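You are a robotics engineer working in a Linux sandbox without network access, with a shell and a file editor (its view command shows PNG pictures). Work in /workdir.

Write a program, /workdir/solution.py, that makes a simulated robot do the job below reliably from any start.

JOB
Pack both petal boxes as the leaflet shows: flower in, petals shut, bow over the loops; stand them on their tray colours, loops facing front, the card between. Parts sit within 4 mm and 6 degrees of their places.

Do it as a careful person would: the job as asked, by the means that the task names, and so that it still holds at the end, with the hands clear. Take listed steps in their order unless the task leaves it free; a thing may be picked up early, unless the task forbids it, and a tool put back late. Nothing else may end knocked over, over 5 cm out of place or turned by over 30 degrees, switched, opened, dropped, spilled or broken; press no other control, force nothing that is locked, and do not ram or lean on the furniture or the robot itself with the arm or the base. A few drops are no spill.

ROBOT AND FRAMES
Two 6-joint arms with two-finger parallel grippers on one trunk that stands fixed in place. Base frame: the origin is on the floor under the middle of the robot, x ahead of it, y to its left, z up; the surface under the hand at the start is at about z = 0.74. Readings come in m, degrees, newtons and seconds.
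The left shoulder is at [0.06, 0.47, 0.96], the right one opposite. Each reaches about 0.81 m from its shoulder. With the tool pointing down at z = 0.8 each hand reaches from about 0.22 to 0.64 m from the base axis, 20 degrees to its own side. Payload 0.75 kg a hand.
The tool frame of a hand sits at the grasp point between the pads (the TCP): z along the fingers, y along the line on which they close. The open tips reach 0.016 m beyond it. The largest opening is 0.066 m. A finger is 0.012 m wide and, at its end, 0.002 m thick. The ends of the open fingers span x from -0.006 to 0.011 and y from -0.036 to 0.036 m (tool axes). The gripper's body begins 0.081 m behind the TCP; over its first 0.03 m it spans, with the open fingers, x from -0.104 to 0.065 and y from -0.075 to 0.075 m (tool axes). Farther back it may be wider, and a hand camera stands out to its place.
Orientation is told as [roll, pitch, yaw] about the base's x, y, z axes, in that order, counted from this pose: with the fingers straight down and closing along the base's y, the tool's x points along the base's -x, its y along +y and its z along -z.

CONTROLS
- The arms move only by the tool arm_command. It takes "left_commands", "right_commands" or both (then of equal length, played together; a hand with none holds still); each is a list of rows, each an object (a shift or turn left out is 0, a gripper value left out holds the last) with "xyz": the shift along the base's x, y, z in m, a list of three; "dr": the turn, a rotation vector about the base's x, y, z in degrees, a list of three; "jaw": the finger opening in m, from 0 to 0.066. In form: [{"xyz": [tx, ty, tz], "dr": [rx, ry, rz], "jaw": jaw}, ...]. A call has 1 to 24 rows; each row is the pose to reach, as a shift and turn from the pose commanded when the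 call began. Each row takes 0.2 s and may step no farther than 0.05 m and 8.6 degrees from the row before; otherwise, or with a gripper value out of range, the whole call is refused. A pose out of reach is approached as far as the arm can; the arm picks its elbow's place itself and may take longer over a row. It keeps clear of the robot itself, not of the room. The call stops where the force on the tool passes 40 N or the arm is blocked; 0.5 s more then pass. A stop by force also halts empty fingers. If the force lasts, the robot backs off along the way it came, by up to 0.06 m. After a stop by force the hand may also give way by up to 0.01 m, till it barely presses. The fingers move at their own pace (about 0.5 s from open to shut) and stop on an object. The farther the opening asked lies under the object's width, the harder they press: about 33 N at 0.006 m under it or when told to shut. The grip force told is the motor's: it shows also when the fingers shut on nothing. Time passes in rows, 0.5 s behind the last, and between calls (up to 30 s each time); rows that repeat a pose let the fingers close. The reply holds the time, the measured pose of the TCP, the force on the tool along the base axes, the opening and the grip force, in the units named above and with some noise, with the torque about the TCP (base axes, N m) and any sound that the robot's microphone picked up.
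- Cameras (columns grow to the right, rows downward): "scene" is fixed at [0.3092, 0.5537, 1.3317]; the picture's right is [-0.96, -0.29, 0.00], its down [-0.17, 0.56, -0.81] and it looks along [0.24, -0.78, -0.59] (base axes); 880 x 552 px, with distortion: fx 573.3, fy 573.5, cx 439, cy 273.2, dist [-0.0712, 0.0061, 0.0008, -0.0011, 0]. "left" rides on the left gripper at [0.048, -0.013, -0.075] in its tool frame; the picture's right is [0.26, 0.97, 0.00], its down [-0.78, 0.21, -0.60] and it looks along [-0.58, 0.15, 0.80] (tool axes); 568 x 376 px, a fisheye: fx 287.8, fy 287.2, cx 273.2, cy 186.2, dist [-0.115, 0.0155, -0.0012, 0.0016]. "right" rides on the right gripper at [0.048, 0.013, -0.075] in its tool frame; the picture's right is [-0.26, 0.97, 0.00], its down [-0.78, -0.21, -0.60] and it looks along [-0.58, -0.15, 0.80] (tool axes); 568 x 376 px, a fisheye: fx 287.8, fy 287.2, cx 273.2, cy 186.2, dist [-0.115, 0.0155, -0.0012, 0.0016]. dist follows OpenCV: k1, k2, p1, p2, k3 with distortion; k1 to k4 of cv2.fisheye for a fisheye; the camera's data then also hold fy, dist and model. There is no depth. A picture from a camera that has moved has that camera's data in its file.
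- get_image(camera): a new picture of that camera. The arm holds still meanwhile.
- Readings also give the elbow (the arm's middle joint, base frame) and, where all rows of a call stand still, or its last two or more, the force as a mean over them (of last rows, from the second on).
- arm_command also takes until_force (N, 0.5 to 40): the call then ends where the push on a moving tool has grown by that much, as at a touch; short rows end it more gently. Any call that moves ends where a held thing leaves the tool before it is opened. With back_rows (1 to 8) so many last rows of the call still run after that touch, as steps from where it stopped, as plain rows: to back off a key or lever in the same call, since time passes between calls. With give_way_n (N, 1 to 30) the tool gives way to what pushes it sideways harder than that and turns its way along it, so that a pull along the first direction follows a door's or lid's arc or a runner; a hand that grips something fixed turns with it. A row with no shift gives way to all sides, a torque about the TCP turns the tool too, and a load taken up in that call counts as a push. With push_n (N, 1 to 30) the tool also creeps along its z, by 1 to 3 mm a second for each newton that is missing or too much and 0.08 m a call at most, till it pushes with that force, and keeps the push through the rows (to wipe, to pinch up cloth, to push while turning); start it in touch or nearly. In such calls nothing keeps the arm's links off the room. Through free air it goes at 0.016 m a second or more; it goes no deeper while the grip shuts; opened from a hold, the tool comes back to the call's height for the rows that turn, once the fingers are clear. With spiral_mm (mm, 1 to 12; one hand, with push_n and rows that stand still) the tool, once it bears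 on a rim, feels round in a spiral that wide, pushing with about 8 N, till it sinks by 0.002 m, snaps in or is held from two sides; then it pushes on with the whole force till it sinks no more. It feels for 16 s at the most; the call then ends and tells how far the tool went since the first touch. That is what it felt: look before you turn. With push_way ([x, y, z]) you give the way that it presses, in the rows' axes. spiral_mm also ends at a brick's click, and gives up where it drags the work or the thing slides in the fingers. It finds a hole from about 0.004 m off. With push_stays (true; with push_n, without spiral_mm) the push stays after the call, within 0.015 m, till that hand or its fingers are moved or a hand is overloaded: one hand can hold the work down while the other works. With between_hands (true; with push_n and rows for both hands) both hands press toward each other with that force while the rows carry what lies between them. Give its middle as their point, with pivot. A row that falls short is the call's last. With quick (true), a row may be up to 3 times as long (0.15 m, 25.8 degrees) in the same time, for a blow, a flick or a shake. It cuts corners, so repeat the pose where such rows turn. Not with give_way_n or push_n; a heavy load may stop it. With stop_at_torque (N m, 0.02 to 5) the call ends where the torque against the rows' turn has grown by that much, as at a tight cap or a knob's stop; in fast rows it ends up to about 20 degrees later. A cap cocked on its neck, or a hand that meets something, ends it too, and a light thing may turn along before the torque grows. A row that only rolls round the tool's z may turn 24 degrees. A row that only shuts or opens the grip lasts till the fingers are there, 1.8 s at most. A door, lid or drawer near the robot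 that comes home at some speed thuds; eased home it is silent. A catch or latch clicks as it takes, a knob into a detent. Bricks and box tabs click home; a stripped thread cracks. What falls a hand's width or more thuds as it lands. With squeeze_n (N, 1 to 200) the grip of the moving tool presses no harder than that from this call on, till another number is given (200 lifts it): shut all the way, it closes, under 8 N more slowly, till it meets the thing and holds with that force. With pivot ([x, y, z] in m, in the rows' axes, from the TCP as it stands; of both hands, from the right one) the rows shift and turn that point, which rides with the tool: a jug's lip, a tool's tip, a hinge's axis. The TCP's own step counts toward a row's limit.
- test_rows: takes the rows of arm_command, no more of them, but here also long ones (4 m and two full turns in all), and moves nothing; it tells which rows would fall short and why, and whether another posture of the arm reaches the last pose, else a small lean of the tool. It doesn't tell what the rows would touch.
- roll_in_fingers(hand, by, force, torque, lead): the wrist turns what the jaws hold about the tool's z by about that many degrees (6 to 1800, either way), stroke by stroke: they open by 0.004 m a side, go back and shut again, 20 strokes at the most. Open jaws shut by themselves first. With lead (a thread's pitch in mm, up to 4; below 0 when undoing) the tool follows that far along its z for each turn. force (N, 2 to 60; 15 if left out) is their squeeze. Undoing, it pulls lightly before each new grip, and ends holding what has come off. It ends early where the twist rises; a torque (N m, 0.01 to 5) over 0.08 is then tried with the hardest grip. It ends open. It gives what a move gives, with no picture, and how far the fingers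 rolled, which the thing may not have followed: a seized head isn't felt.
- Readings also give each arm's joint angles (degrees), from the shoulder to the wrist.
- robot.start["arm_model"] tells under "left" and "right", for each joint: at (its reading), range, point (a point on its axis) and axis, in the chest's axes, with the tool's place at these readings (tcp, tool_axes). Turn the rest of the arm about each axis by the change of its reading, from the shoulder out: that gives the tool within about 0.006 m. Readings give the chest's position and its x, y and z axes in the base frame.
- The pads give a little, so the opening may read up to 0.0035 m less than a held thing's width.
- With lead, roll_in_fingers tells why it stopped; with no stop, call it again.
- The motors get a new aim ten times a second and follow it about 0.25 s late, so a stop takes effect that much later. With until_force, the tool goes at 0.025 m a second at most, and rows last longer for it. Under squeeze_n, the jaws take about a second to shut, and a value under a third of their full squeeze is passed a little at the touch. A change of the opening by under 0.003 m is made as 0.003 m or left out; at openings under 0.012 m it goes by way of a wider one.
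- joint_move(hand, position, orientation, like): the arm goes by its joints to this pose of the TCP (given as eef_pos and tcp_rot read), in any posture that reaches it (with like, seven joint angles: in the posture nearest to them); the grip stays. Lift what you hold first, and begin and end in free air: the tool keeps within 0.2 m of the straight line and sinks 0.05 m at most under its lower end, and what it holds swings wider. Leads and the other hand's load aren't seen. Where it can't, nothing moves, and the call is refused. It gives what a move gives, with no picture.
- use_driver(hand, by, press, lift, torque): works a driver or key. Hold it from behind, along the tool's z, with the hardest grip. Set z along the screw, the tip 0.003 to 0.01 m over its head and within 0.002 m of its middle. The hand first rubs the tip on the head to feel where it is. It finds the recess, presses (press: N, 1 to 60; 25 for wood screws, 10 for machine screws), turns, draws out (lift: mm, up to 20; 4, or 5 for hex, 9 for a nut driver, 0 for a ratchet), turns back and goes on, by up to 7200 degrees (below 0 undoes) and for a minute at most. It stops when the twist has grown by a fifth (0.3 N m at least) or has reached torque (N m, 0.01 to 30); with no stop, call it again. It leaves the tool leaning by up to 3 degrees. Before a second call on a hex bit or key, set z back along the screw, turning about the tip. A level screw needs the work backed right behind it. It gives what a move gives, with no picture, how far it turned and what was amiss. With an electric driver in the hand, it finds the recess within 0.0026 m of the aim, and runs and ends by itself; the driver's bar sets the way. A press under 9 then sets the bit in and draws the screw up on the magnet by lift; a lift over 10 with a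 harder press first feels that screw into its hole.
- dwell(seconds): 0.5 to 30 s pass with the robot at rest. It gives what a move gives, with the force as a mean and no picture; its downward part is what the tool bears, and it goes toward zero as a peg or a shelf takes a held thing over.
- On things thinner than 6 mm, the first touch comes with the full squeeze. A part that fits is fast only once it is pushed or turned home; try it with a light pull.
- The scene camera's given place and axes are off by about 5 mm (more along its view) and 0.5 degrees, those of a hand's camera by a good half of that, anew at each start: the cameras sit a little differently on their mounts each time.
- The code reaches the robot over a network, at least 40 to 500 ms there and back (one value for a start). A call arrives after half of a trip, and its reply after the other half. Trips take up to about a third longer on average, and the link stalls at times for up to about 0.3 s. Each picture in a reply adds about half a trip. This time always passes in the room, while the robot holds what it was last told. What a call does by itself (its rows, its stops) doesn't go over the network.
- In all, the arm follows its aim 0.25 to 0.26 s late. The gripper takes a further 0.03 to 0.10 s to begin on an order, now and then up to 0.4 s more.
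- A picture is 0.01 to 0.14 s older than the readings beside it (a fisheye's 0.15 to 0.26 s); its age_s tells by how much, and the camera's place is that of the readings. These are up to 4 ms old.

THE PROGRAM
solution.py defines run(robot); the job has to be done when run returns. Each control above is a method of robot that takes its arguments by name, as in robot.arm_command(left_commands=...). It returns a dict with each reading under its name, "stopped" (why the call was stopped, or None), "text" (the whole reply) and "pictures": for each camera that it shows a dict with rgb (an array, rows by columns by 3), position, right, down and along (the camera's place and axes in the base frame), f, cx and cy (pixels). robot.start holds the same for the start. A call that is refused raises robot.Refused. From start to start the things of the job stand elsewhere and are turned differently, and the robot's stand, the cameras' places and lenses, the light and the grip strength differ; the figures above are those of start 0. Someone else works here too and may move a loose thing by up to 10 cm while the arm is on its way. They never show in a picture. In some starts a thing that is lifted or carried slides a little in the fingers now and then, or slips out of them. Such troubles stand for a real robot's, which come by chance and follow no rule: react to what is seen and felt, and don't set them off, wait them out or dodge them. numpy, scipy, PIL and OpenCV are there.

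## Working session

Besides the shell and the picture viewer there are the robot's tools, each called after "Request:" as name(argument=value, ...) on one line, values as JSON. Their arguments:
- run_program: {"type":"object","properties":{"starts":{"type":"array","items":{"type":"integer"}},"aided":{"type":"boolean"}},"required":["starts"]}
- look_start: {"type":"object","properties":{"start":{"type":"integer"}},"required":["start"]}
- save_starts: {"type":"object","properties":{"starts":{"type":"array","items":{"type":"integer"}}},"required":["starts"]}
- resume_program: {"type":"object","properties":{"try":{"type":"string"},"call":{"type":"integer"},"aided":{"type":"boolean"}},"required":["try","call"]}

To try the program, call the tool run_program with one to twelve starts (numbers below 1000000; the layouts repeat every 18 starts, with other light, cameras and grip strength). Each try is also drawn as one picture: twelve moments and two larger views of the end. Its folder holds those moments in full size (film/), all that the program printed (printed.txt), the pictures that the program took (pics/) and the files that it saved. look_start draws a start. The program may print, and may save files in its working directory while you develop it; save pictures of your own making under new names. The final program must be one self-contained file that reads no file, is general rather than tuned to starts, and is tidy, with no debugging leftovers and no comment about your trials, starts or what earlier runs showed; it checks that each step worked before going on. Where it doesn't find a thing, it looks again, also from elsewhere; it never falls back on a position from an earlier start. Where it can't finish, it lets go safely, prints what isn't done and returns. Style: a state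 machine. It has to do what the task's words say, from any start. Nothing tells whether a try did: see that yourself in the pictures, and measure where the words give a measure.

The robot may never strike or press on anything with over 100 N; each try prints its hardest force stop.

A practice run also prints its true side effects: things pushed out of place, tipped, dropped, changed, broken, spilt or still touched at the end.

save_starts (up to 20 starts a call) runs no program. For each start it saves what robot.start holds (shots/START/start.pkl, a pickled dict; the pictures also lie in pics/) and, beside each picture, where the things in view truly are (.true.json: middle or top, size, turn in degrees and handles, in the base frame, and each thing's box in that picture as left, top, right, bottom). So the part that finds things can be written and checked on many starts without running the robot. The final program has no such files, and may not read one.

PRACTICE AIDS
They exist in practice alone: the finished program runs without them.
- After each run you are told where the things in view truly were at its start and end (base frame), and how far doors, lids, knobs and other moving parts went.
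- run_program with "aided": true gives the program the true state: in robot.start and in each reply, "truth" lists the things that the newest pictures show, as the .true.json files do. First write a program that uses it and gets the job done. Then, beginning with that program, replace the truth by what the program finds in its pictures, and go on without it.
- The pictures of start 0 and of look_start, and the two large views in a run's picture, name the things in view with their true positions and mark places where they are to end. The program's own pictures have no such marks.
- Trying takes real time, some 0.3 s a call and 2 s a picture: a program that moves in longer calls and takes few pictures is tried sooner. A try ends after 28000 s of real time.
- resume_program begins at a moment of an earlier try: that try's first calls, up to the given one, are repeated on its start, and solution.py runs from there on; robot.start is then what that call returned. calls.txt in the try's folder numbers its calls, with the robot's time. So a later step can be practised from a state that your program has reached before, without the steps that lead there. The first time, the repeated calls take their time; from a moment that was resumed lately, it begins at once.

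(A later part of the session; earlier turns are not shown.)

```bash
cd /workdir && wc -l src/* && cat src/a_core.py src/b_vision.py
```

```text
   300 src/a_core.py
   727 src/b_vision.py
   363 src/c_moves.py
   575 src/d_job.py
    87 src/e_run.py
  2052 total
from collections import Counter, namedtuple
from enum import Enum

import cv2
import numpy as np
from scipy.interpolate import CubicSpline, PchipInterpolator
from scipy.spatial import cKDTree

# Lengths are in m and angles in degrees unless a name or a comment says otherwise.
TABLE = 0.74
UP = np.array([0.0, 0.0, 1.0])
SIDE = {"left": -1, "right": 1}
OTHER = {"left": "right", "right": "left"}
OPEN = 0.066


class Trouble(Exception):
    """A step did not come out as it should."""


# ---------------------------------------------------------------- geometry

def turn(vector):
    return cv2.Rodrigues(np.radians(np.asarray(vector, float)))[0]


def turn_of(R):
    sine = np.array([R[2, 1] - R[1, 2], R[0, 2] - R[2, 0], R[1, 0] - R[0, 1]]) / 2
    size, cosine = np.linalg.norm(sine), (np.trace(R) - 1) / 2
    if size < 1e-7:
        return np.degrees(cv2.Rodrigues(R)[0].ravel())
    return sine / size * np.degrees(np.arctan2(size, cosine))


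def Rz(angle):
    c, s = np.cos(np.radians(angle)), np.sin(np.radians(angle))
    return np.array([[c, -s, 0], [s, c, 0], [0, 0, 1]])


def Ry(angle):
    c, s = np.cos(np.radians(angle)), np.sin(np.radians(angle))
    return np.array([[c, 0, s], [0, 1, 0], [-s, 0, c]])


def wrap(angle, period=360):
    return (angle + period / 2) % period - period / 2


def heading(vector):
    return np.degrees(np.arctan2(vector[1], vector[0]))


def squared(M):
    u, _, v = np.linalg.svd(M)
    return u @ v


DOWN = np.diag([-1.0, 1.0, -1.0])


def from_rpy(rpy):
    return Rz(rpy[2]) @ Ry(rpy[1]) @ turn([rpy[0], 0, 0]) @ DOWN


def to_rpy(R):
    M = R @ DOWN
    return np.degrees([np.arctan2(M[2, 1], M[2, 2]), -np.arcsin(np.clip(M[2, 0], -1, 1)),
                       np.arctan2(M[1, 0], M[0, 0])])


def pointing(toward, tilt, roll=0.0):
    """Tool axes with the fingers leaning by tilt toward a heading; at roll 0 the camera is underneath."""
    return Rz(toward) @ Ry(-tilt) @ Rz(roll) @ DOWN


# ---------------------------------------------------------------- the arms

UPPER_ARM, ELBOW_BEND, FOREARM, HAND = 0.3059, 11.31, 0.3, 0.2
JOINT_LOW = np.array([-170, -100, 22, -170, -102, -172])
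JOINT_HIGH = np.array([170, 68, 172, 170, 122, 172])
TIP = np.array([0.0037, 0.0, 0.016])    # middle of the fingers' ends, tool frame


def shoulder(hand):
    return np.array([0.06, -0.47 * SIDE[hand], 0.96])


def links(hand, q):
    """Elbow, wrist and the tool's axes."""
    s = SIDE[hand]
    base = Rz(s * q[0])
    fore = base @ Ry(q[1] + q[2])
    elbow = shoulder(hand) + UPPER_ARM * (base @ Ry(q[1] + ELBOW_BEND))[:, 2]
    return elbow, elbow + FOREARM * fore[:, 2], fore @ Rz(s * q[3]) @ Ry(q[4]) @ Rz(s * q[5])


def forward(hand, q):
    _, wrist, R = links(hand, q)
    return wrist + HAND * R[:, 2], R


def postures(hand, p, R):
    """The joint angles, for both ways of the wrist, that put the tool at this pose."""
    s = SIDE[hand]
    w = p - HAND * R[:, 2] - shoulder(hand)
    d = np.linalg.norm(w)
    if not 0.05 < d < UPPER_ARM + FOREARM:
        return []
    bend = np.degrees(np.arccos((d * d - UPPER_ARM ** 2 - FOREARM ** 2) / (2 * UPPER_ARM * FOREARM)))
    lean = np.degrees(np.arccos(w[2] / d) - np.arccos((d * d + UPPER_ARM ** 2 - FOREARM ** 2) / (2 * UPPER_ARM * d)))
    M = (Rz(heading(w)) @ Ry(lean + bend)).T @ R
    a, b, c = heading(M[:, 2]), np.degrees(np.arccos(np.clip(M[2, 2], -1, 1))), heading([-M[2, 0], M[2, 1]])
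    arm = [s * heading(w), lean - ELBOW_BEND, bend + ELBOW_BEND]
    return [np.array(arm + [s * a, b, s * c]), np.array(arm + [wrap(s * a + 180), -b, wrap(s * c + 180)])]


def nearest_posture(hand, p, R, near):
    found = [near + wrap(q - near) for q in postures(hand, p, R)]
    return min(found, key=lambda q: np.abs(q - near).sum()) if found else None


def within_limits(q):
    return q is not None and bool(np.all(q > JOINT_LOW) and np.all(q < JOINT_HIGH))


def between(start, end, step, angle_step):
    """Poses along a straight line, without the first."""
    spin = turn_of(end[1] @ start[1].T)
    n = max(1, int(np.ceil(max(np.linalg.norm(end[0] - start[0]) / step, np.linalg.norm(spin) / angle_step))))
    return [(start[0] + (end[0] - start[0]) * i / n, turn(spin * i / n) @ start[1]) for i in range(1, n + 1)]


class Arm:
    """One arm, with a model of its joints' sag and friction that learns from every free move."""

    def __init__(self, hand, reading):
        self.hand = hand
        self.offset = np.zeros(6)          # true joint angles less the readings
        self.learnt = np.zeros((2, 6))     # extra lag of each joint, going down and going up
        self.read(reading)
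        self.command = self.read_pose

    def read(self, reading):
        hand = self.hand
        self.read_pose = np.array(reading[hand + "_eef_pos"]), from_rpy(reading[hand + "_tcp_rot"])
        told = np.delete(reading[hand + "_joint angles"], 2)
        q = nearest_posture(hand, *self.read_pose, told)
        self.q = q if q is not None and np.abs(q - told).max() < 0.5 else told
        self.width = reading[hand + "_gripper_width"]
        self.force = np.array(reading[hand + "_wrist_force"])

    @property
    def pose(self):
        return forward(self.hand, self.q + self.offset)

    def lag(self, q, way):
        """How far each joint stays from its command while it moves in this way (-1 to 1)."""
        s = SIDE[self.hand]
        elbow, wrist, R = links(self.hand, q)
        out, fore = Rz(s * q[0])[:, 0], (wrist - elbow) / FOREARM
        at_elbow = out @ (0.39 * fore + 0.09 * R[:, 2])
        at_shoulder = at_elbow + 2 * out @ (elbow - shoulder(self.hand))
        weight = np.cross(R[:, 2], -UP)
        pitch_axis = R @ Rz(-s * q[5])[:, 1]
        sag = np.array([0, 1.48 * at_shoulder, 1.27 * at_elbow, 0.65 * s * fore @ weight, 0.3 * pitch_axis @ weight, 0])
        friction = np.array([0.16, 0.17 + 0.87 * abs(at_shoulder), 0.48, 0.17, 0.2, 0.18])
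        idle = np.array([0, -0.18, 0, 0, 0, 0]) * (1 - way * way)
        return sag + idle - friction * way + self.learnt[0] * (1 - way) / 2 + self.learnt[1] * (1 + way) / 2

    def joint_path(self, poses, q=None):
        """True joint angles along the poses, or None where the arm cannot follow them."""
        q = self.q + self.offset if q is None else q
        path = []
        for p, R in poses:
            nxt = nearest_posture(self.hand, p, R, q)
            if not within_limits(nxt) or np.abs(nxt - q).max() > 35:
                return None
            path.append(nxt)
            q = nxt
        return path

    def commands(self, path):
        """The poses to command so that the joints run along the path, and the way in which each ends."""
        last, way, out = self.q, np.zeros(6), []
        for true in path:
            q = true - self.offset
            if np.abs(q - last).max() > 1e-6:
                way = np.tanh((q - last) / 0.04)
            out.append(forward(self.hand, q - self.lag(q, way)))
            last = q
        return out, way

    def learn(self, goal, way):
        miss = self.q + self.offset - goal
        if np.abs(miss).max() < 2.5:
            for side, moved in enumerate((way < -0.7, way > 0.7)):
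                self.learnt[side] += 0.35 * np.clip(miss, -0.6, 0.6) * moved


class Arms:
    """Moves both arms by true poses."""

    def __init__(self, robot):
        self.robot = robot
        self.arm = {hand: Arm(hand, robot.start) for hand in SIDE}

    def __getitem__(self, hand):
        return self.arm[hand]

    def take(self, reply):
        for arm in self.arm.values():
            arm.read(reply)
        return reply

    def send(self, rows, **options):
        """Command rows of (position, axes, jaw) for each hand; gives the reason for a stop, or None."""
        count = max(len(r) for r in rows.values())
        for first in range(0, count, 24):
            call, ends = {}, {}
            for hand, poses in rows.items():
                piece = (poses + poses[-1:] * count)[first:min(first + 24, count)]
                p0, R0 = self[hand].command
                call[hand + "_commands"] = [
                    {"xyz": (p - p0).tolist(), "dr": turn_of(R @ R0.T).tolist(), **({} if jaw is None else {"jaw": float(jaw)})}
                    for p, R, jaw in piece]
                ends[hand] = piece[-1][:2]
            reply = self.take(self.robot.arm_command(**call, **options))
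            stop = reply["stopped"] or next((key for key in reply if "out of reach" in key), None)
            for hand in rows:
                self[hand].command = self[hand].read_pose if stop else ends[hand]
            if stop:
                return stop
        return None

    def play(self, plans, free=True, **options):
        """Run rows of (true joint angles, jaw) for each hand; gives the reason for a stop, or None."""
        rows, ways = {}, {}
        for hand, plan in plans.items():
            poses, ways[hand] = self[hand].commands([q for q, _ in plan])
            rows[hand], last = [], self[hand].command
            for pose, (_, jaw) in zip(poses, plan):
                rows[hand] += [(*piece, jaw) for piece in between(last, pose, 0.048, 8.3)]
                last = pose
        stop = self.send(rows, **options)
        if free and not stop:
            for hand, plan in plans.items():
                self[hand].learn(plan[-1][0], ways[hand])
        return stop

    def nudge(self, joint, steps):
        """Shift the command of one joint by these steps for each hand, so that the other joints stay as they are."""
        rows = {}
        for hand, angles in steps.items():
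            q = nearest_posture(hand, *self[hand].command, self[hand].q)
            rows[hand] = [(*forward(hand, q + angle * np.eye(6)[joint]), None) for angle in angles]
        return self.send(rows)

    def plan(self, hand, waypoints, step=0.03, angle_step=7.5):
        """Rows along straight lines through waypoints (position, axes) or (position, axes, jaw)."""
        poses, jaws, last = [], [], self[hand].pose
        for point in waypoints:
            line = between(last, point[:2], step, angle_step)
            poses += line
            jaws += [point[2] if len(point) > 2 else None] * len(line)
            last = point[:2]
        path = self[hand].joint_path(poses)
        if path is None:
            raise Trouble(f"the {hand} arm cannot follow a path")
        return list(zip(path, jaws))

    def settle(self, goals, within=0.0008, tries=3):
        """Correct small misses of the poses {hand: (position, axes)}."""
        for _ in range(tries):
            off = {hand: goal for hand, goal in goals.items() if np.linalg.norm(self[hand].pose[0] - goal[0]) > within}
            if not off:
                return
            self.play({hand: self.plan(hand, [goal]) * 2 for hand, goal in off.items()})

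    def jaws(self, hands, width, rows=1, **options):
        self.take(self.robot.arm_command(**{hand + "_commands": [{"jaw": float(width)}] * rows for hand in hands}, **options))

    def jaw(self, hand, width, rows=1, **options):
        self.jaws([hand], width, rows, **options)
        return self[hand].width

    def rest(self):
        """A hand's picture is older than the readings, so the arm has to have been still for a while."""
        self.take(self.robot.dwell(seconds=0.5))

    def jump(self, hand, q):
        """Go by the joints to these true angles."""
        arm = self[hand]
        told = q - arm.offset
        p, R = forward(hand, told)
        reply = self.take(self.robot.joint_move(hand=hand, position=p.tolist(), orientation=to_rpy(R).tolist(),
                                                like=np.insert(told, 2, 0.0).tolist()))
        arm.command = arm.read_pose if reply["stopped"] else (p, R)
        return reply["stopped"]


# ---------------------------------------------------------------- pictures

# Colours as (log red/green, log blue/green), counted from those of the table's wood.
HUES = {"wood": (0, 0), "green": (-0.36, 0.17), "pink": (0.01, 0.39), "green felt": (-0.65, 0), "pink felt": (0.5, 0.57),
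        "peony": (0, 0.77), "rose": (-0.12, -0.3), "bow": (-1.0, -0.28), "grey": (-0.18, 0.3), "brass": (0.14, -0.36)}
FRINGE = {"bow": ("green felt",)}       # what a colour turns into where it blurs with the wood
IN_FRONT = {"box": ("bow", "rose", "peony"), "tray": ("green", "pink", "grey")}      # colours that may hide a kind of thing
HUE_INDEX = {name: i for i, name in enumerate(HUES)}
HAND_CAMERA = {
    "left": (np.array([0.0481, -0.0127, -0.0748]),
             squared([[0.2561, -0.7755, -0.5771], [0.9667, 0.2056, 0.1527], [0, -0.5969, 0.8023]])),
    "right": (np.array([0.0481, 0.0127, -0.0748]),
              squared([[-0.2561, -0.7755, -0.5771], [0.9667, -0.2056, -0.1527], [0, -0.5969, 0.8023]]))}


def sample(image, uv):
    uv = np.clip(uv, -100, 5000).astype(np.float32)
    return cv2.remap(image, uv[..., 0], uv[..., 1], cv2.INTER_LINEAR, borderMode=cv2.BORDER_CONSTANT, borderValue=0)


def solid(mask, size=3):
    """A mask without its specks and thin fringes."""
    return cv2.morphologyEx(mask.astype(np.uint8), cv2.MORPH_OPEN, np.ones((size, size), np.uint8)) > 0


class Lens:
    def __init__(self, picture):
        self.fisheye = picture["model"] == "fisheye"
        self.f = np.array([picture["f"], picture["fy"]])
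        self.centre = np.array([picture["cx"], picture["cy"]])
        self.dist = picture["dist"]
        height, width = picture["rgb"].shape[:2]
        self.grid = self.rays(np.stack(np.meshgrid(np.arange(width), np.arange(height)), -1)).astype(np.float32)

    def _spread(self, t):
        d, t2 = self.dist, t * t
        return 1 + t2 * (d[0] + t2 * (d[1] + t2 * (d[2] + t2 * d[3])))

    def _warp(self, x, y):
        d, r2 = self.dist, x * x + y * y
        k = 1 + r2 * (d[0] + r2 * (d[1] + r2 * d[4]))
        return np.stack([x * k + 2 * d[2] * x * y + d[3] * (r2 + 2 * x * x),
                         y * k + d[2] * (r2 + 2 * y * y) + 2 * d[3] * x * y], -1)

    def project(self, points, pose):
        X = (points - pose[0]) @ pose[1]
        if self.fisheye:
            r = np.hypot(X[..., 0], X[..., 1]) + 1e-12
            t = np.arctan2(r, X[..., 2])
            return X[..., :2] * (t * self._spread(t) / r)[..., None] * self.f + self.centre
        flat = np.clip(X[..., :2] / np.maximum(X[..., 2:], 1e-3), -1.5, 1.5)
        return self._warp(flat[..., 0], flat[..., 1]) * self.f + self.centre

    def rays(self, uv):
        seen = (np.asarray(uv, float) - self.centre) / self.f
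        if self.fisheye:
            t = bent = np.linalg.norm(seen, axis=-1, keepdims=True) + 1e-12
            for _ in range(12):
                t = bent / self._spread(t)
            return np.concatenate([seen / bent * np.sin(t), np.cos(t)], -1)
        flat = seen
        for _ in range(8):
            flat = flat + seen - self._warp(flat[..., 0], flat[..., 1])
< truncated lines 371-744 >
...rea in pixels)."""
    _, _, stats, middles = cv2.connectedComponentsWithStats(solid(view.mask(colour), 2).astype(np.uint8))
    found = [(on_level(pose, view.lens.rays(middle), z), area) for middle, area in zip(middles[1:], stats[1:, 4]) if area > 12]
    return sorted((blob for blob in found if on_work_area(blob[0])), key=lambda blob: -blob[1])[:8]


def overlay(view, pose, quads, worth):
    """How well a silhouette fits the picture at its best shift (0 to 1), and that shift in pixels."""
    image = view.draw(quads, pose)
    x, y, width, height = cv2.boundingRect(image)
    if width * height == 0:
        return 0, np.zeros(2)
    rim, reach = 2 + max(width, height) // 25, 3 + max(width, height) // 3
    inside = np.pad(image[y:y + height, x:x + width] > 0, rim).astype(np.float32)
    around = cv2.dilate(inside, np.ones((2 * rim + 1,) * 2, np.uint8)) - inside
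    margin = rim + reach
    window = np.pad(worth, margin)[y:y + height + 2 * margin, x:x + width + 2 * margin]
    _, best, _, at = cv2.minMaxLoc(cv2.matchTemplate(window, inside / inside.sum() - around / around.sum(), cv2.TM_CCORR))
    return best / 2, np.array(at) - reach


def search_tray(view, pose, values):
    ends = [[p for p, area in blobs(view, pose, colour + " felt", TABLE + 0.01)
             if 0.2 < area / max(1, np.count_nonzero(view.draw(rectangle(0.03, 0.03, 0, 1)[None, :4] + p, pose))) < 1.3]
            for colour in POCKET_AT]
    return [np.r_[(a + b)[:2] / 2, values[2], heading(b - a), values[4:]]
            for a in ends[0] for b in ends[1] if abs(np.linalg.norm(b - a) - 0.18) < 0.025]


def search(view, pose, name, values):
    """Values at which a thing that lies like this, but elsewhere, would fit the picture; the best first."""
    kind = kind_of(name)
    if kind == "tray":
        return search_tray(view, pose, values)
    (colour, shape), = looks_of(name, np.r_[0, 0, values[2], 0, values[4:]], pose[0]).items()
    level = shape[0][..., 2].mean()
    covered = view.dark | view.mask(*IN_FRONT.get(kind, ("green", "pink")))
    worth = np.where(view.mask(colour), 1, np.where(covered, 0, -1)).astype(np.float32)
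    found = []
    for p, area in blobs(view, pose, colour, level):
        p = p * [1, 1, 0]
        size = [np.count_nonzero(view.draw(placed(shape, p, Rz(a))[0], pose)) for a in (0, 60, 120)]
        if not 0.12 * min(size) < area < 1.6 * max(size):
            continue
        for yaws in [[values[3]]] if kind == "flower" else [range(0, 90, 6), range(90, 180, 6)]:
            at = p
            for _ in range(2):
                score, shift, yaw = max(((*overlay(view, pose, placed(shape, at, Rz(a))[0], worth), a) for a in yaws),
                                        key=lambda trial: trial[0])
                at = on_level(pose, view.lens.rays(view.lens.project(at + UP * level, pose) + shift), level) * [1, 1, 0]
                yaws = [yaw] if kind == "flower" else range(yaw - 8, yaw + 9, 2)
            if score > 0.42 and on_work_area(at):
                found.append((score, np.r_[at[:2], values[2], values[3] + wrap(yaw - values[3], 180), values[4:]]))
    return [values for _, values in sorted(found, key=lambda item: -item[0])]


# ---------------------------------------------------------------- what is known of the arms and the things

Fit = namedtuple("Fit", "x P fitting in_sight surprise")


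class World:
    """A Kalman filter over the cameras' and joints' errors and the things' places, fed with outlines."""

    WOBBLE = [0.0005] * 3 + [0.12] * 3     # what a hand's pose differs by from picture to picture
    BEND = [0.2, 0.25, 0.25, 0.4, 0.4, 0.4]      # what its joints' errors differ by from posture to posture

    def __init__(self):
        self.at, self.x, self.P, self.view = {}, np.zeros(0), np.zeros((0, 0)), None
        self.put("scene", np.zeros(6), [0.005] * 3 + [0.5] * 3)
        for hand in SIDE:
            self.put(hand, np.zeros(6), [0.8, 0.7, 0.7, 1.8, 1.8, 1.8])
            self.put(hand + " mount", np.zeros(6), [0.003] * 3 + [0.3] * 3)
            self.new_posture(hand)

    def __getitem__(self, name):
        return self.x[self.at[name]].copy()

    def put(self, name, value, spread):
        if name not in self.at:
            self.at[name] = np.arange(len(value)) + len(self.x)
            self.x, self.P = np.pad(self.x, (0, len(value))), np.pad(self.P, (0, len(value)))
        i = self.at[name]
        self.x[i] = value
        self.P[i], self.P[:, i] = 0, 0
        self.P[i, i] = np.square(spread)

    def loosen(self, name, spread):
        i = self.at[name][:len(spread)]
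        self.P[i, i] += np.square(spread)

    def spread(self, name):
        return np.sqrt(np.diag(self.P)[self.at[name]])

    def new_posture(self, hand):
        self.put(hand + " bend", np.zeros(6), self.BEND)

    def offset(self, hand, x=None):
        x = self.x if x is None else x
        return x[self.at[hand]] + x[self.at[hand + " bend"]]

    def camera(self, view, x=None):
        if view is not self.view:
            self.put("wobble", np.zeros(6), self.WOBBLE)
            self.view = view
        x = self.x if x is None else x
        if view.camera == "scene":
            error = x[self.at["scene"]]
            return view.told[0] + error[:3], turn(error[3:]) @ view.told[1]
        at, axes = mounted(view.camera, x[self.at[view.camera + " mount"]])
        if view.in_hand:
            return DOWN @ at, DOWN @ axes
        p, R = forward(view.camera, view.q + self.offset(view.camera, x))
        wobble = x[self.at["wobble"]]
        p, R = p + wobble[:3], turn(wobble[3:]) @ R
        return p + R @ at, R @ axes

    def fit(self, view, name, start, reaches):
        """Fit a thing to a view, beginning at the values start.

        Gives the state and covariance that follow, the share of the outline that fits, the share of it that
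        is in sight, and the surprise (a chi-square) at the change.
        """
        self.camera(view)
        hand = view.camera
        lens = np.concatenate([self.at[key] for key in ([hand] if hand == "scene" else
                                                        ["wobble", hand, hand + " bend", hand + " mount"])])
        own = self.at[name]
        index = np.concatenate([lens, own])
        scale = np.sqrt(np.diag(self.P))[index]
        prior = np.linalg.inv(self.P[np.ix_(index, index)] / np.outer(scale, scale) + 1e-9 * np.eye(len(index)))
        kind = kind_of(name)
        hidden = (view.dark & ~view.grooves() if kind == "tray" else view.dark) | solid(view.mask(*IN_FRONT.get(kind, ())), 4)
        lowest = TABLE + TRAY_TOP + 0.002 if kind == "box" and start[6:].mean() < 40 and not view.in_hand else -np.inf
        x = self.x.copy()
        x[own] = start
        pixel = np.linalg.norm(self.camera(view)[0] - start[:3] - UP * 0.02) / view.lens.f[0]
        rough = ROUGH.get(kind, 0) / pixel
        for reach in np.maximum(reaches, int(2.5 * rough)):
            pose = self.camera(view, x)
            shapes = looks_of(name, x[own], pose[0])
            pairs = {colour: view.match(shape, pose, view.mask(colour, *FRINGE.get(colour, ())), reach, hidden, lowest)
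                     for colour, shape in shapes.items() if colour != "slot" or sees_slot(x[own], pose[0])}
            shares = {colour: pair[3] / max(pair[4], 1) for colour, pair in pairs.items()}
            pairs = {colour: pair for colour, pair in pairs.items() if shares[colour] >= 0.6 * max(shares.values())}
            edges, normals = (np.vstack([pair[k] for pair in pairs.values()]) for k in (1, 2))

            def misses(shapes, pose):
                points = np.vstack([shapes[colour][1][pair[0]] for colour, pair in pairs.items()])
                return ((view.lens.project(points, pose) - edges) * normals).sum(1)
            r, J = misses(shapes, pose), np.zeros((len(edges), len(index)))
            for column, i in enumerate(index):
                nudged = x.copy()
                nudged[i] += 1e-3 * scale[column]
                J[:, column] = ((misses(shapes, self.camera(view, nudged)) if column < len(lens) else
                                 misses(looks_of(name, nudged[own], pose[0]), pose)) - r) / 1e-3
            now, step, soft = (x - self.x)[index] / scale, np.zeros(len(index)), max(0.6, reach / 6, rough)
            for _ in range(5):
                w = 1 / (9 * (soft ** 2 + (r + J @ step) ** 2))
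                information = (J.T * w) @ J + prior
                step = -np.linalg.solve(information, (J.T * w) @ r + prior @ now)
            x[index] += step * scale
        change = (x - self.x)[index] / scale
        gain = (self.P[:, index] / scale) @ prior
        P = self.P - gain @ (np.linalg.inv(prior) - np.linalg.inv(information)) @ gain.T
        close = np.abs(r) < (max(2.5, 0.0015 / pixel, 2 * rough) if kind in ("flower", "bow", "card") else max(1.5, 0.0007 / pixel))
        return Fit(self.x + gain @ change, (P + P.T) / 2, close.sum() / max(sum(pair[3] for pair in pairs.values()), 12),
                   max(shares.values()), float(change @ prior @ change))


BOWS = ("first bow", "second bow")
THINGS = ("green box", "pink box", "tray", *BOWS, "rose", "peony", "card")


def lying(name, fallen=False):
    """The values of a thing as it is laid out, and how far they may differ where only a search has placed it.

    A thing that has fallen may lie on or against another.
    """
    kind = kind_of(name)
    more = {"box": [FLAT] * 4, "card": [0.012]}.get(kind, [])
    height, lean, petals = (0.012, 0.2 if kind == "flower" else 8, 6) if fallen else (0.0003, 0.2, 1.5)
    return (np.r_[0, 0, TABLE + 0.008 * (kind == "card"), 0, 0, 0, more],
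            np.r_[0.03, 0.03, height, 0.1 if kind == "flower" else 10, lean, lean, [petals if kind == "box" else 0.0003] * len(more)])


class Eyes:
    """Takes pictures and keeps the world's picture of the things and the arms up to date."""

    def __init__(self, robot, arms):
        self.robot, self.arms, self.world = robot, arms, World()
        self.lenses, self.wood = {}, {}
        self.sightings = dict.fromkeys(THINGS, 0)       # 0: the thing's place is not known
        self.loose = set(THINGS)                        # the things that have not been put in their places
        self.fallen = set()
        self.uncalibrated = set(SIDE)
        for name in THINGS:
            self.world.put(name, *lying(name))

    def view(self, camera, picture=None):
        if picture is None:
            if camera in SIDE:
                self.arms.rest()
            picture = self.robot.get_image(camera=camera)["pictures"][camera]
        if camera not in self.lenses:
            self.lenses[camera] = Lens(picture)
        view = View(camera, picture, self.lenses[camera], self.arms.arm.get(camera), self.wood.get(camera))
        self.wood[camera] = view.wood
        if camera in self.uncalibrated and view.width > OPEN - 0.002:
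            self.calibrate(view)
        if camera in SIDE:
            view.hide_fingers(mounted(camera, self.world[camera + " mount"]))
        return view

    def calibrate(self, view):
        mount, support = find_mount(view)
        if support >= 35:
            self.world.put(view.camera + " mount", mount, [0.0005] * 3 + [0.15] * 3)
            self.uncalibrated.discard(view.camera)

    def lose(self, name):
        """Have a thing sought anew."""
        self.sightings[name] = 0
        if name not in self.loose:
            self.loose.add(name)
            self.fallen.add(name)

    def new_posture(self, hand):
        self.world.new_posture(hand)
        self.arms[hand].offset = self.world.offset(hand)

    def accept(self, name, fit):
        self.world.x, self.world.P = fit.x, fit.P
        self.sightings[name] += 1
        for hand in SIDE:
            self.arms[hand].offset = self.world.offset(hand)
        return True

    def follow(self, view, name, fitting=0.6):
        """Refine the place of a thing that is about where it is thought to be; gives whether it shows there."""
        world = self.world
        world.loosen(name, [0.0004, 0.0004, 0.0001, 3 if kind_of(name) == "bow" else 0.2] + [0, 0] + [0.5] * 4 * (kind_of(name) == "box"))
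        fit = world.fit(view, name, world[name], self.reaches(view, name))
        return fit.fitting > fitting and fit.in_sight > 0.25 and fit.surprise < 60 and self.accept(name, fit)

    def reaches(self, view, name):
        """How many pixels away to seek a thing's edges, round by round."""
        first = np.clip(0.011 * view.lens.f[0] / np.linalg.norm(view.told[0] - self.world[name][:3]), 10, 26)
        return [int(reach) for reach in np.geomspace(first, 3, 4 + int(first > 14))] + [3]

    def attempt(self, view, name, values, spread, reaches):
        """Fit a thing that is taken to be about here, whatever was known of it."""
        world = self.world
        world.camera(view)
        before = world.x.copy(), world.P.copy()
        world.put(name, values, spread)
        fit = world.fit(view, name, values, reaches)
        world.x, world.P = before
        return fit

    def candidates(self, view, name, values):
        """Where a search puts a thing; it does not stray far, and one bow is not taken for the other."""
        world, known, pose = self.world, self.sightings[name], self.world.camera(view)
        twins = [world[other] for other in BOWS if name in BOWS and other != name and self.sightings[other]]

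        def apart(a, b):
            a, b = a[:3] - pose[0], b[:3] - pose[0]
            return np.linalg.norm(a - b * a[2] / b[2])
        for start in search(view, pose, name, values)[:4]:
            away = apart(start, world[name]) if known else 0.04
            if (away < 0.15 and all(apart(start, twin) > min(away, 0.04) for twin in twins)
                    and (name in self.loose or abs(start[3] - values[3]) < 35)):
                yield start

    def sight(self, view, name):
        """Look for a thing, also away from its known place; gives whether it shows."""
        world, loose = self.world, name in self.loose
        if self.sightings[name] and self.follow(view, name, 0.75 if loose else 0.6):
            return True
        values, spread = lying(name, name in self.fallen)
        values[3] = world[name][3]
        if not loose:
            values, spread = world[name], np.maximum(spread, world.spread(name))
        fits = []
        for start in list(self.candidates(view, name, values)):
            fit = world.fit(view, name, start, (5, 4, 3, 3)) if self.sightings[name] else None
            if fit is None or fit.surprise > 40 or fit.fitting < 0.7:
                fit = self.attempt(view, name, start, spread, (5, 4, 3, 3) if loose and name not in self.fallen else self.reaches(view, name))
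            fits.append(fit)
        fits = [fit for fit in fits if fit.fitting > 0.6 and fit.in_sight > 0.45]
        return bool(fits) and self.accept(name, max(fits, key=lambda fit: fit.fitting))
```

```bash
cd /workdir && sed -n 68,445p src/b_vision.py
```

```text
def on_level(pose, rays, z=TABLE):
    """Where the rays of a camera meet a level plane."""
    d = rays @ pose[1].T
    return pose[0] + d * ((z - pose[0][2]) / np.minimum(d[..., 2], -1e-3))[..., None]


class View:
    """A picture whose pixels are sorted by colour."""

    def __init__(self, camera, picture, lens, arm=None, wood=None):
        self.camera, self.lens = camera, lens
        self.q, self.width = (arm.q, arm.width) if arm else (None, None)
        self.told = np.array(picture["position"]), squared(np.transpose([picture[k] for k in ("right", "down", "along")]))
        self.rgb = cv2.GaussianBlur(picture["rgb"].astype(np.float32), (0, 0), 0.7)
        log = np.log(self.rgb + 4)
        colour = np.stack([log[..., 0] - log[..., 1], log[..., 2] - log[..., 1], log[..., 1]], -1)
        X, few = on_level(self.told, lens.grid[::4, ::4]), colour[::4, ::4]
        table = ((X[..., 0] > 0.22) & (X[..., 0] < 0.68) & (np.abs(X[..., 1]) < 0.6) & (few[..., 2] > 4)
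                 & (few[..., 0] > 0.08) & (few[..., 1] < -0.24) & (few[..., 1] > -0.55))
        self.wood = np.median(few[table], 0) if table.sum() > 300 or wood is None else wood
        self.hue, self.light = colour[..., :2] - self.wood[:2], colour[..., 2] - self.wood[2]
        glare = (self.rgb > 248).astype(np.float32)     # an overexposed channel gives only a bound
        miss, bias = self.hue[:, :, None] - np.float32(list(HUES.values())), glare[..., 1:2] - glare[..., ::2]
        self.kind = (np.where(miss * bias[:, :, None] > 0, 0.25 * miss, miss) ** 2).sum(-1).argmin(-1)
        self.dark = solid((self.light < -0.62) & self.shows("grey", "pink", "green")
                          | (self.light < -1.2) & ~self.shows("bow", "peony") | (self.light < -2))
        self.in_hand = False        # whether places are told in the hand's own frame, with z up along the fingers

    def shows(self, *names):
        return np.isin(self.kind, [HUE_INDEX[name] for name in names])

    def hide_fingers(self, pose):
        """The fingers mirror the wood's colour."""
        image = np.zeros(self.dark.shape, np.uint8)
        for side in (-1, 1):
            corners = self.lens.project((FINGER + [0, self.width / 2, 0]) * [1, side, 1], pose)
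            cv2.fillConvexPoly(image, cv2.convexHull(np.round(corners).astype(np.int32)), 1)
        self.dark |= (image > 0) & self.shows("wood", "brass")

    def grooves(self):
        return cv2.morphologyEx(self.light.astype(np.float32), cv2.MORPH_BLACKHAT, np.ones((13, 13), np.uint8)) > 0.55

    def mask(self, *names):
        return self.grooves() if names == ("slot",) else self.shows(*names) & ~self.dark

    def refine(self, points, normals):
        """Move edge points to where the colour is halfway between its two sides."""
        colours = sample(self.rgb, points[:, None] + normals[:, None] * np.linspace(-2.5, 2.5, 11)[:, None])
        change = colours[:, :1] - colours[:, -1:]
        share = np.clip(((colours - colours[:, -1:]) * change).sum(-1) / ((change * change).sum(-1) + 1e-6), 0, 1)
        return points + normals * ((share[:, 1:] + share[:, :-1]).sum(1) / 4 - 2.5)[:, None]

    def normals(self, points, tangents, pose):
        uv = self.lens.project(points, pose)
        along = self.lens.project(points + 0.01 * tangents, pose) - uv
        return uv, along[:, ::-1] * [1, -1] / (np.linalg.norm(along, axis=1, keepdims=True) + 1e-12)

    def draw(self, quads, pose, zoom=1):
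        image = np.zeros(np.multiply(self.dark.shape, zoom), np.uint8)
        for quad in np.round((self.lens.project(quads, pose) * zoom + (zoom - 1) / 2) * 8).astype(np.int32):
            cv2.fillConvexPoly(image, quad, 255, 8, 3)
        return image

    def match(self, shape, pose, mask, reach, hidden, lowest):
        """Pair the outline of a shape, above the lowest height, with edges of the mask up to reach pixels away.

        Gives the indices of the shape's points, the edge points, the normals, the number of points in sight
        and the number of points on the outline.
        """
        quads, points, tangents = shape
        uv, n = self.normals(points, tangents, pose)
        filled = sample(self.draw(quads, pose, 2), (uv[:, None] + n[:, None] * np.array([-2.2, -0.9, 0.9, 2.2])[:, None]) * 2 + 0.5) > 128
        outward, inward = (filled == [1, 1, 0, 0]).all(1), (filled == [0, 0, 1, 1]).all(1)
        n[inward] *= -1
        index = np.nonzero((outward | inward) & (points[:, 2] > lowest))[0]
        if not len(index):
            return index, uv[:0], n[:0], 0, 0
        uv, n, k = uv[index], n[index], np.arange(-reach - 3, reach + 4.0)
        line = uv[:, None] + n[:, None] * k[:, None]
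        inside = sample(mask.astype(np.float32), line)
        clear = sample((~hidden).astype(np.float32), line)
        span = len(k) - 6
        clear = np.min([clear[:, i:i + span] for i in range(7)], 0) > 0.7
        step = clear * sum(inside[:, i:i + span] - inside[:, i + 4:i + 4 + span] for i in range(3)) / 3
        best = (step - 0.3 * np.abs(k[3:-3]) / reach).argmax(1)
        good = step[np.arange(len(best)), best] > 0.6
        edge = self.refine(uv + n * k[3:-3][best][:, None], n)
        return index[good], edge[good], n[good], int((good | clear[:, reach]).sum()), len(index)


# ---------------------------------------------------------------- shapes: (quads, edge points, their tangents)

def strip(a, b, across=0):
    """The surface between two polylines."""
    a, b = np.asarray(a, float), np.asarray(b, float)
    points = [(a[:-1] + a[1:]) / 2, (b[:-1] + b[1:]) / 2] + [a + (b - a) * (i + 0.5) / across for i in range(across)]
    tangents = [a[1:] - a[:-1], b[1:] - b[:-1]] + [b - a] * across
    return np.stack([a[:-1], a[1:], b[1:], b[:-1]], 1), np.vstack(points), np.vstack(tangents)


def joined(shapes):
    return tuple(np.concatenate(part) for part in zip(*shapes))


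def placed(shape, p, R):
    return shape[0] @ R.T + p, shape[1] @ R.T + p, shape[2] @ R.T


def outline(corners, per_side):
    corners = np.asarray(corners, float)
    t = np.linspace(0, len(corners), len(corners) * per_side + 1)
    return np.stack([np.interp(t, np.arange(len(corners) + 1), np.append(c, c[0])) for c in corners.T], 1)


def rectangle(half_x, half_y, z, per_side=6):
    return outline([[half_x, half_y, z], [-half_x, half_y, z], [-half_x, -half_y, z], [half_x, -half_y, z]], per_side)


def panel(corners, per_side=10):
    ring = outline(corners, per_side)
    return np.array([corners], float), (ring[1:] + ring[:-1]) / 2, ring[1:] - ring[:-1]


def block(half_x, half_y, low, high, per_side=10):
    a, b = rectangle(half_x, half_y, low, per_side), rectangle(half_x, half_y, high, per_side)
    uprights = strip(a[::per_side], b[::per_side], per_side // 2)
    return np.vstack([uprights[0], b[None, :-1:per_side]]), *joined([uprights, strip(a, b)])[1:]


CIRCLE = np.array([[np.cos(t), np.sin(t), 0] for t in np.linspace(0, 2 * np.pi, 25)])


def round_shape(*profile):
    """A solid of revolution from (radius, height) in mm."""
    rings = [(CIRCLE * radius + UP * z) / 1000 for radius, z in profile]
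    return joined([strip(a, b) for a, b in zip(rings, rings[1:])])


def petal_edge(height, knots, inward, half_width):
    """The edge of a shut petal from its profile in mm; x runs inward from the crease and z up."""
    t = np.linspace(0, 1, 17)
    return np.c_[CubicSpline(knots, inward)(t), PchipInterpolator(knots, half_width)(t), t * height] / 1000


CREASE, FLAT = np.array([0.028, 0, 0.0007]), 72.0      # FLAT: the petals' angle in an unfolded box
SIDE_EDGE = petal_edge(51.8, [0, 0.15, 0.3, 0.45, 0.6, 0.75, 0.88, 0.96, 1], [0, 0, 0.3, 1, 2.6, 5.5, 9.9, 14, 16.7],
                       [26.6, 26.1, 25.7, 24.8, 23.3, 20.1, 15.4, 9.7, 5.5])
LOOP_EDGE = petal_edge(62.9, [0, 0.15, 0.3, 0.45, 0.6, 0.75, 0.88, 1], [0, -0.8, -0.5, 0.8, 4, 10, 18.4, 28.9],
                       [26.5, 26.5, 26.1, 24.7, 21.5, 16, 9.6, 4])
CARDBOARD = 0.55        # half a petal's thickness, as an angle about its crease
RING = np.array([0.0265, 0, 0.0701])
SIDE_PETAL = strip(SIDE_EDGE, SIDE_EDGE * [1, -1, 1], 5)
LOOP_PETAL = joined([strip(LOOP_EDGE, LOOP_EDGE * [1, -1, 1], 5),
                     strip(RING + CIRCLE[:, ::-1] * 0.0139, RING + CIRCLE[:, ::-1] * 0.0073)])
BOX_FLOOR = (rectangle(0.028, 0.028, 0.0007, 1)[None, :4], np.zeros((0, 3)), np.zeros((0, 3)))


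def petal_frame(k, angle):
    """Origin and axes of a petal in its box; petals 0 and 2, on the box's x, carry the loops."""
    return Rz(90 * k) @ CREASE, Rz(90 * k) @ Ry(angle) @ np.diag([-1.0, 1, 1])


def box_shape(angles):
    return joined([placed(SIDE_PETAL if k % 2 else LOOP_PETAL, *petal_frame(k, angles[k])) for k in range(4)] + [BOX_FLOOR])


def bow_shape():
    """The bow's collar runs along its y."""
    parts = [block(0.00825, 0.0205, 0, 0.012, 6)]
    out = (1 - CIRCLE[::2, :1]) / 2
    rise = UP * (0.0065 + 0.0058 * CIRCLE[::2, 1:2] * (0.55 + 0.75 * out))
    near, far = (np.array(a) + out * (np.array(b) - a) + rise
                 for a, b in (([0.009, 0.002, 0], [0.0265, 0.009, 0]), ([0.0055, 0.008, 0], [0.0195, 0.0205, 0])))
    parts += [strip(near * [i, j, 1], far * [i, j, 1], 3) for i in (-1, 1) for j in (-1, 1)]
    knots = [strip(CIRCLE[::3] * 0.0038 + [x, 0, 0.006], np.tile([x, 0, 0.006], (9, 1))) for x in (-0.008, 0.008)]
    return placed(joined(parts + knots), 0, 1.02 * np.eye(3))      # blur makes it look a little larger


def card_shape(sunk):
    """As much of the card as stands above this height."""
    corners = np.array([[0.035, 0, sunk], [0.035, 0, 0.05], [-0.035, 0, 0.05], [-0.035, 0, sunk], [0.035, 0, sunk]])
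    front, back = corners + [0, 0.0005, 0], corners - [0, 0.0005, 0]
    return joined([panel(front[:4], 24), panel(back[:4], 24), strip(front, back)])


def hollow(x, half, floor, rim, eye):
    """As much of the floor of a hollow in the tray as shows from the eye."""
    eye, half = eye - [x, 0, 0], np.array(half)
    seen = eye[:2] + (np.array([-half, half]) - eye[:2]) * (eye[2] - floor) / (eye[2] - rim)
    (x0, y0), (x1, y1) = np.clip(seen, -half, half)
    return panel([[x + a, b, floor] for a, b in ((x0, y0), (x1, y0), (x1, y1), (x0, y1))])


POCKET_AT = {"green": -0.09, "pink": 0.09}      # along the tray's x
POCKET_HALF, POCKET_FLOOR, POCKET_RIM, TRAY_TOP = 0.0297, 0.006, 0.0165, 0.018
TRAY_HALF = 0.1325, 0.041
TRAY, HOLDER = block(*TRAY_HALF, 0, TRAY_TOP), block(0.05, 0.03, 0, 0.02)
SLOT = panel([[0.036 * i, 0.0015 * j, POCKET_RIM] for i, j in ((1, 1), (-1, 1), (-1, -1), (1, -1))])
BOW = bow_shape()
FLOWERS = {"rose": round_shape((10, 1), (16, 7), (18.6, 15), (17, 23), (10, 29), (0, 30)),
           "peony": round_shape((12.3, 1), (18, 7), (16.4, 13), (9.2, 19), (0, 21.5))}

ROUGH = {"flower": 0.0015}      # by how much a kind of thing differs from its shape


def frame(values):
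    """Place and axes of a thing; its values begin with x, y, z, yaw and its lean about the base's x and y."""
    return values[:3], turn([values[4], values[5], 0]) @ Rz(values[3])


def values_of(p, R):
    axis = np.cross(UP, R[:, 2])
    lean = axis / (np.linalg.norm(axis) + 1e-12) * np.degrees(np.arccos(np.clip(R[2, 2], -1, 1)))
    return np.r_[p, heading(turn(-lean) @ R[:, 0]), lean[:2]]


def kind_of(name):
    return "flower" if name in FLOWERS else name.split()[-1]


def sees_slot(tray, eye):
    p, R = frame(tray)
    return np.linalg.norm(eye - p) < 0.26 and abs((eye - p) @ R[:, 1]) < 0.4 * (eye - p)[2]


def looks_of(name, values, eye):
    """The coloured parts of a thing, as {colour: shape}.

    A box's further values are its petals' angles; the card's is the depth to which it is sunk in a slot.
    """
    kind, (p, R) = kind_of(name), frame(values)
    if kind == "tray":
        parts = {colour + " felt": hollow(x, [POCKET_HALF] * 2, POCKET_FLOOR, POCKET_RIM, R.T @ (eye - p))
                 for colour, x in POCKET_AT.items()}
        parts["slot"] = SLOT
    elif kind == "box":
        parts = {name.split()[0]: box_shape(values[6:])}
    elif kind == "card":
        parts = {"grey": card_shape(values[6])}
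    else:
        parts = {"bow": BOW} if kind == "bow" else {name: FLOWERS[name]}
    return {colour: placed(shape, p, R) for colour, shape in parts.items()}


# ---------------------------------------------------------------- the fingers, seen by their own camera

# The corners of a finger's end in the tool frame, with y counted from its pad.
FINGER = np.array([[8.79, 0, 15.9], [-1.34, 0, 15.88], [-22.31, 5.33, -48], [9.07, 1.86, 14.13], [20.41, 23.05, -39.5]]) / 1000


def finger_edges(width):
    """Points on the outlines of both fingers, their tangents, and a point inside the finger for each."""
    lines = ((*FINGER[0:2], np.linspace(0.25, 0.75, 5)), (*FINGER[1:3], np.linspace(0.06, 0.6, 16)),
             (*FINGER[3:5], np.linspace(0.06, 0.7, 16)))
    side = np.array([0, width / 2, 0])
    points = np.vstack([a + (b - a) * t[:, None] for a, b, t in lines]) + side
    tangents = np.vstack([np.tile(b - a, (len(t), 1)) for a, b, t in lines])
    inner = np.tile(side + [0.004, 0.005, -0.008], (len(points), 1))
    return [np.vstack([part, part * [1, -1, 1]]) for part in (points, tangents, inner)]


def mounted(hand, mount):
    return HAND_CAMERA[hand][0] + mount[:3], turn(mount[3:]) @ HAND_CAMERA[hand][1]


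def find_mount(view):
    """How the camera sits on its hand, from the outline of the open fingers."""
    spread = np.array([0.003] * 3 + [0.25] * 3)
    points, tangents, inner = finger_edges(view.width)
    z = np.zeros(6)
    for reach in (25, 20, 12, 8, 5, 3, 3):
        pose = mounted(view.camera, z * spread)
        uv, n = view.normals(points, tangents, pose)
        n *= np.sign(((uv - view.lens.project(inner, pose)) * n).sum(1))[:, None]
        k = np.arange(-reach - 2, reach + 3.0)
        red = sample(view.rgb[..., 0], uv[:, None] + n[:, None] * k[:, None])
        rise = (red[:, 4:] + red[:, 3:-1] - red[:, 1:-3] - red[:, :-4]) / 2 * (red[:, :-4] < 95)
        good = rise.max(1) > 30
        edge = view.refine(uv + n * k[2:-2][rise.argmax(1)][:, None], n)

        def misses(z):
            return ((view.lens.project(points, mounted(view.camera, z * spread)) - edge) * n).sum(1)[good]
        r = misses(z)
        J = np.transpose([(misses(z + 1e-3 * e) - r) / 1e-3 for e in np.eye(6)])
        w = 1 / (max(reach / 3, 0.7) ** 2 + r * r)
        z = z - np.linalg.solve((J.T * w) @ J + np.eye(6), (J.T * w) @ r + z)
    return z * spread, int((np.abs(r) < 0.7).sum())


# ---------------------------------------------------------------- the gaps between petals, seen from close by

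def petal_rim(profile, heights, k, angle, beside):
    """Points, in the box's frame, on that edge of petal k which meets the petal beside it."""
    origin, axes = petal_frame(k, angle)
    return origin + (CubicSpline(profile[:, 2], profile)(heights) * [1, 1 if (beside - k) % 4 == 1 else -1, 1]) @ axes.T


def across(uv, outward):
    """The normals of curves in a picture."""
    along = np.gradient(uv, axis=-2)
    n = along[..., ::-1] * [1, -1] / np.linalg.norm(along, axis=-1, keepdims=True)
    return n * np.sign((n * outward).sum(-1, keepdims=True))


def brightening(image, uv, normals):
    return sample(image, uv + 1.3 * normals) - sample(image, uv - 1.3 * normals)


def fit_loop_petal(view, pose, colour, box, near, covered):
    """The box's values at which the edges of its near loop petal fit the picture, or None."""
    rims = np.array([petal_rim(LOOP_EDGE, np.linspace(0.018, 0.048, 31), near, 0, k) for k in (1, 3)])
    spread, z = np.r_[0.0015, 0.0015, 0.002, 1.5, np.zeros(6)], np.zeros(10)
    light, bright, petal = view.light.astype(np.float32), view.rgb.sum(-1), view.mask(colour).astype(np.float32)

    def seen(z):
        p, R = frame(box + z * spread)
        return view.lens.project(p + rims @ R.T, pose)
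    for reach in (20, 12, 6, 3, 3):
        uv, k = seen(z), np.arange(-reach, reach + 0.1, 0.5)
        n, uv = across(uv, uv - uv[::-1]).reshape(-1, 1, 2), uv.reshape(-1, 1, 2)
        line = uv + n * k[:, None]
        fall = -brightening(bright, line, n) * ((brightening(light, line, n) < -0.3) & (sample(petal, line - 4 * n) > 0.5)
                                                & (sample(covered, line) == 0))
        good, n = fall.max(1) > 50, n[:, 0]
        edge = view.refine(uv[:, 0] + n * k[fall.argmax(1)][:, None], n)

        def misses(z):
            return ((seen(z).reshape(-1, 2) - edge) * n).sum(1)[good]
        for _ in range(3):
            r = misses(z)
            J = np.transpose([(misses(z + 1e-3 * e) - r) / 1e-3 for e in np.eye(10)])
            w = 0.25 / (max(reach / 5, 0.5) ** 2 + r * r)
            z = z - np.linalg.solve((J.T * w) @ J + np.eye(10), (J.T * w) @ r + z)
    good[good] = np.abs(r) < 1
    return box + z * spread if good.reshape(2, -1).sum(1).min() >= 10 else None


def gauge(view, pose, colour, box):
    """A box's values with its side petals' angles, from the dark gaps beside the near loop petal; or None."""
    near = 0 if (pose[0] - box[:3]) @ frame(box)[1][:, 0] > 0 else 2
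    covered = cv2.dilate(solid(view.mask("bow"), 4).astype(np.float32), np.ones((7, 7), np.uint8))
    box = fit_loop_petal(view, pose, colour, box, near, covered)
    if box is None:
        return None
    (p, R), angles = frame(box), np.arange(1.5, 20, 0.1)
    for k in (1, 3):
        rims = np.array([petal_rim(SIDE_EDGE, np.linspace(0.023, 0.041, 19), k, angle, near) for angle in angles])
        uv = view.lens.project(p + rims @ R.T, pose)
        free, motion = sample(covered, uv) == 0, np.gradient(uv, angles, axis=0)
        n = across(uv, motion)
        rises = np.clip(brightening(view.light.astype(np.float32), uv, n), -0.5, 0.5) * free
        rise = rises.sum(1) / np.maximum(free.sum(1), 8)
        peaks = [i for i in range(1, len(rise)) if rise[i] == rise[max(0, i - 10):i + 11].max() > max(0.07, 0.4 * rise.max())]
        if not peaks:
            return None
        i = peaks[0]
        off, lever = ((view.refine(uv[i], n[i]) - uv[i]) * n[i]).sum(1), (motion[i] * n[i]).sum(1)
        weight = np.maximum(rises[i], 0) ** 2 * lever
        box[6 + k] = angles[i] + (weight @ off) / (weight @ lever) + CARDBOARD
    return box


# ---------------------------------------------------------------- finding things in a picture

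def on_work_area(p):
    return 0.19 < p[0] < 0.72 and abs(p[1]) < 0.56


def blobs(view, pose, colour, z):
    """Patches of a colour, largest first, as (place at the height z, area in pixels)."""
    _, _, stats, middles = cv2.connectedComponentsWithStats(solid(view.mask(colour), 2).astype(np.uint8))
    found = [(on_level(pose, view.lens.rays(middle), z), area) for middle, area in zip(middles[1:], stats[1:, 4]) if area > 12]
    return sorted((blob for blob in found if on_work_area(blob[0])), key=lambda blob: -blob[1])[:8]


def overlay(view, pose, quads, worth):
    """How well a silhouette fits the picture at its best shift (0 to 1), and that shift in pixels."""
    image = view.draw(quads, pose)
```

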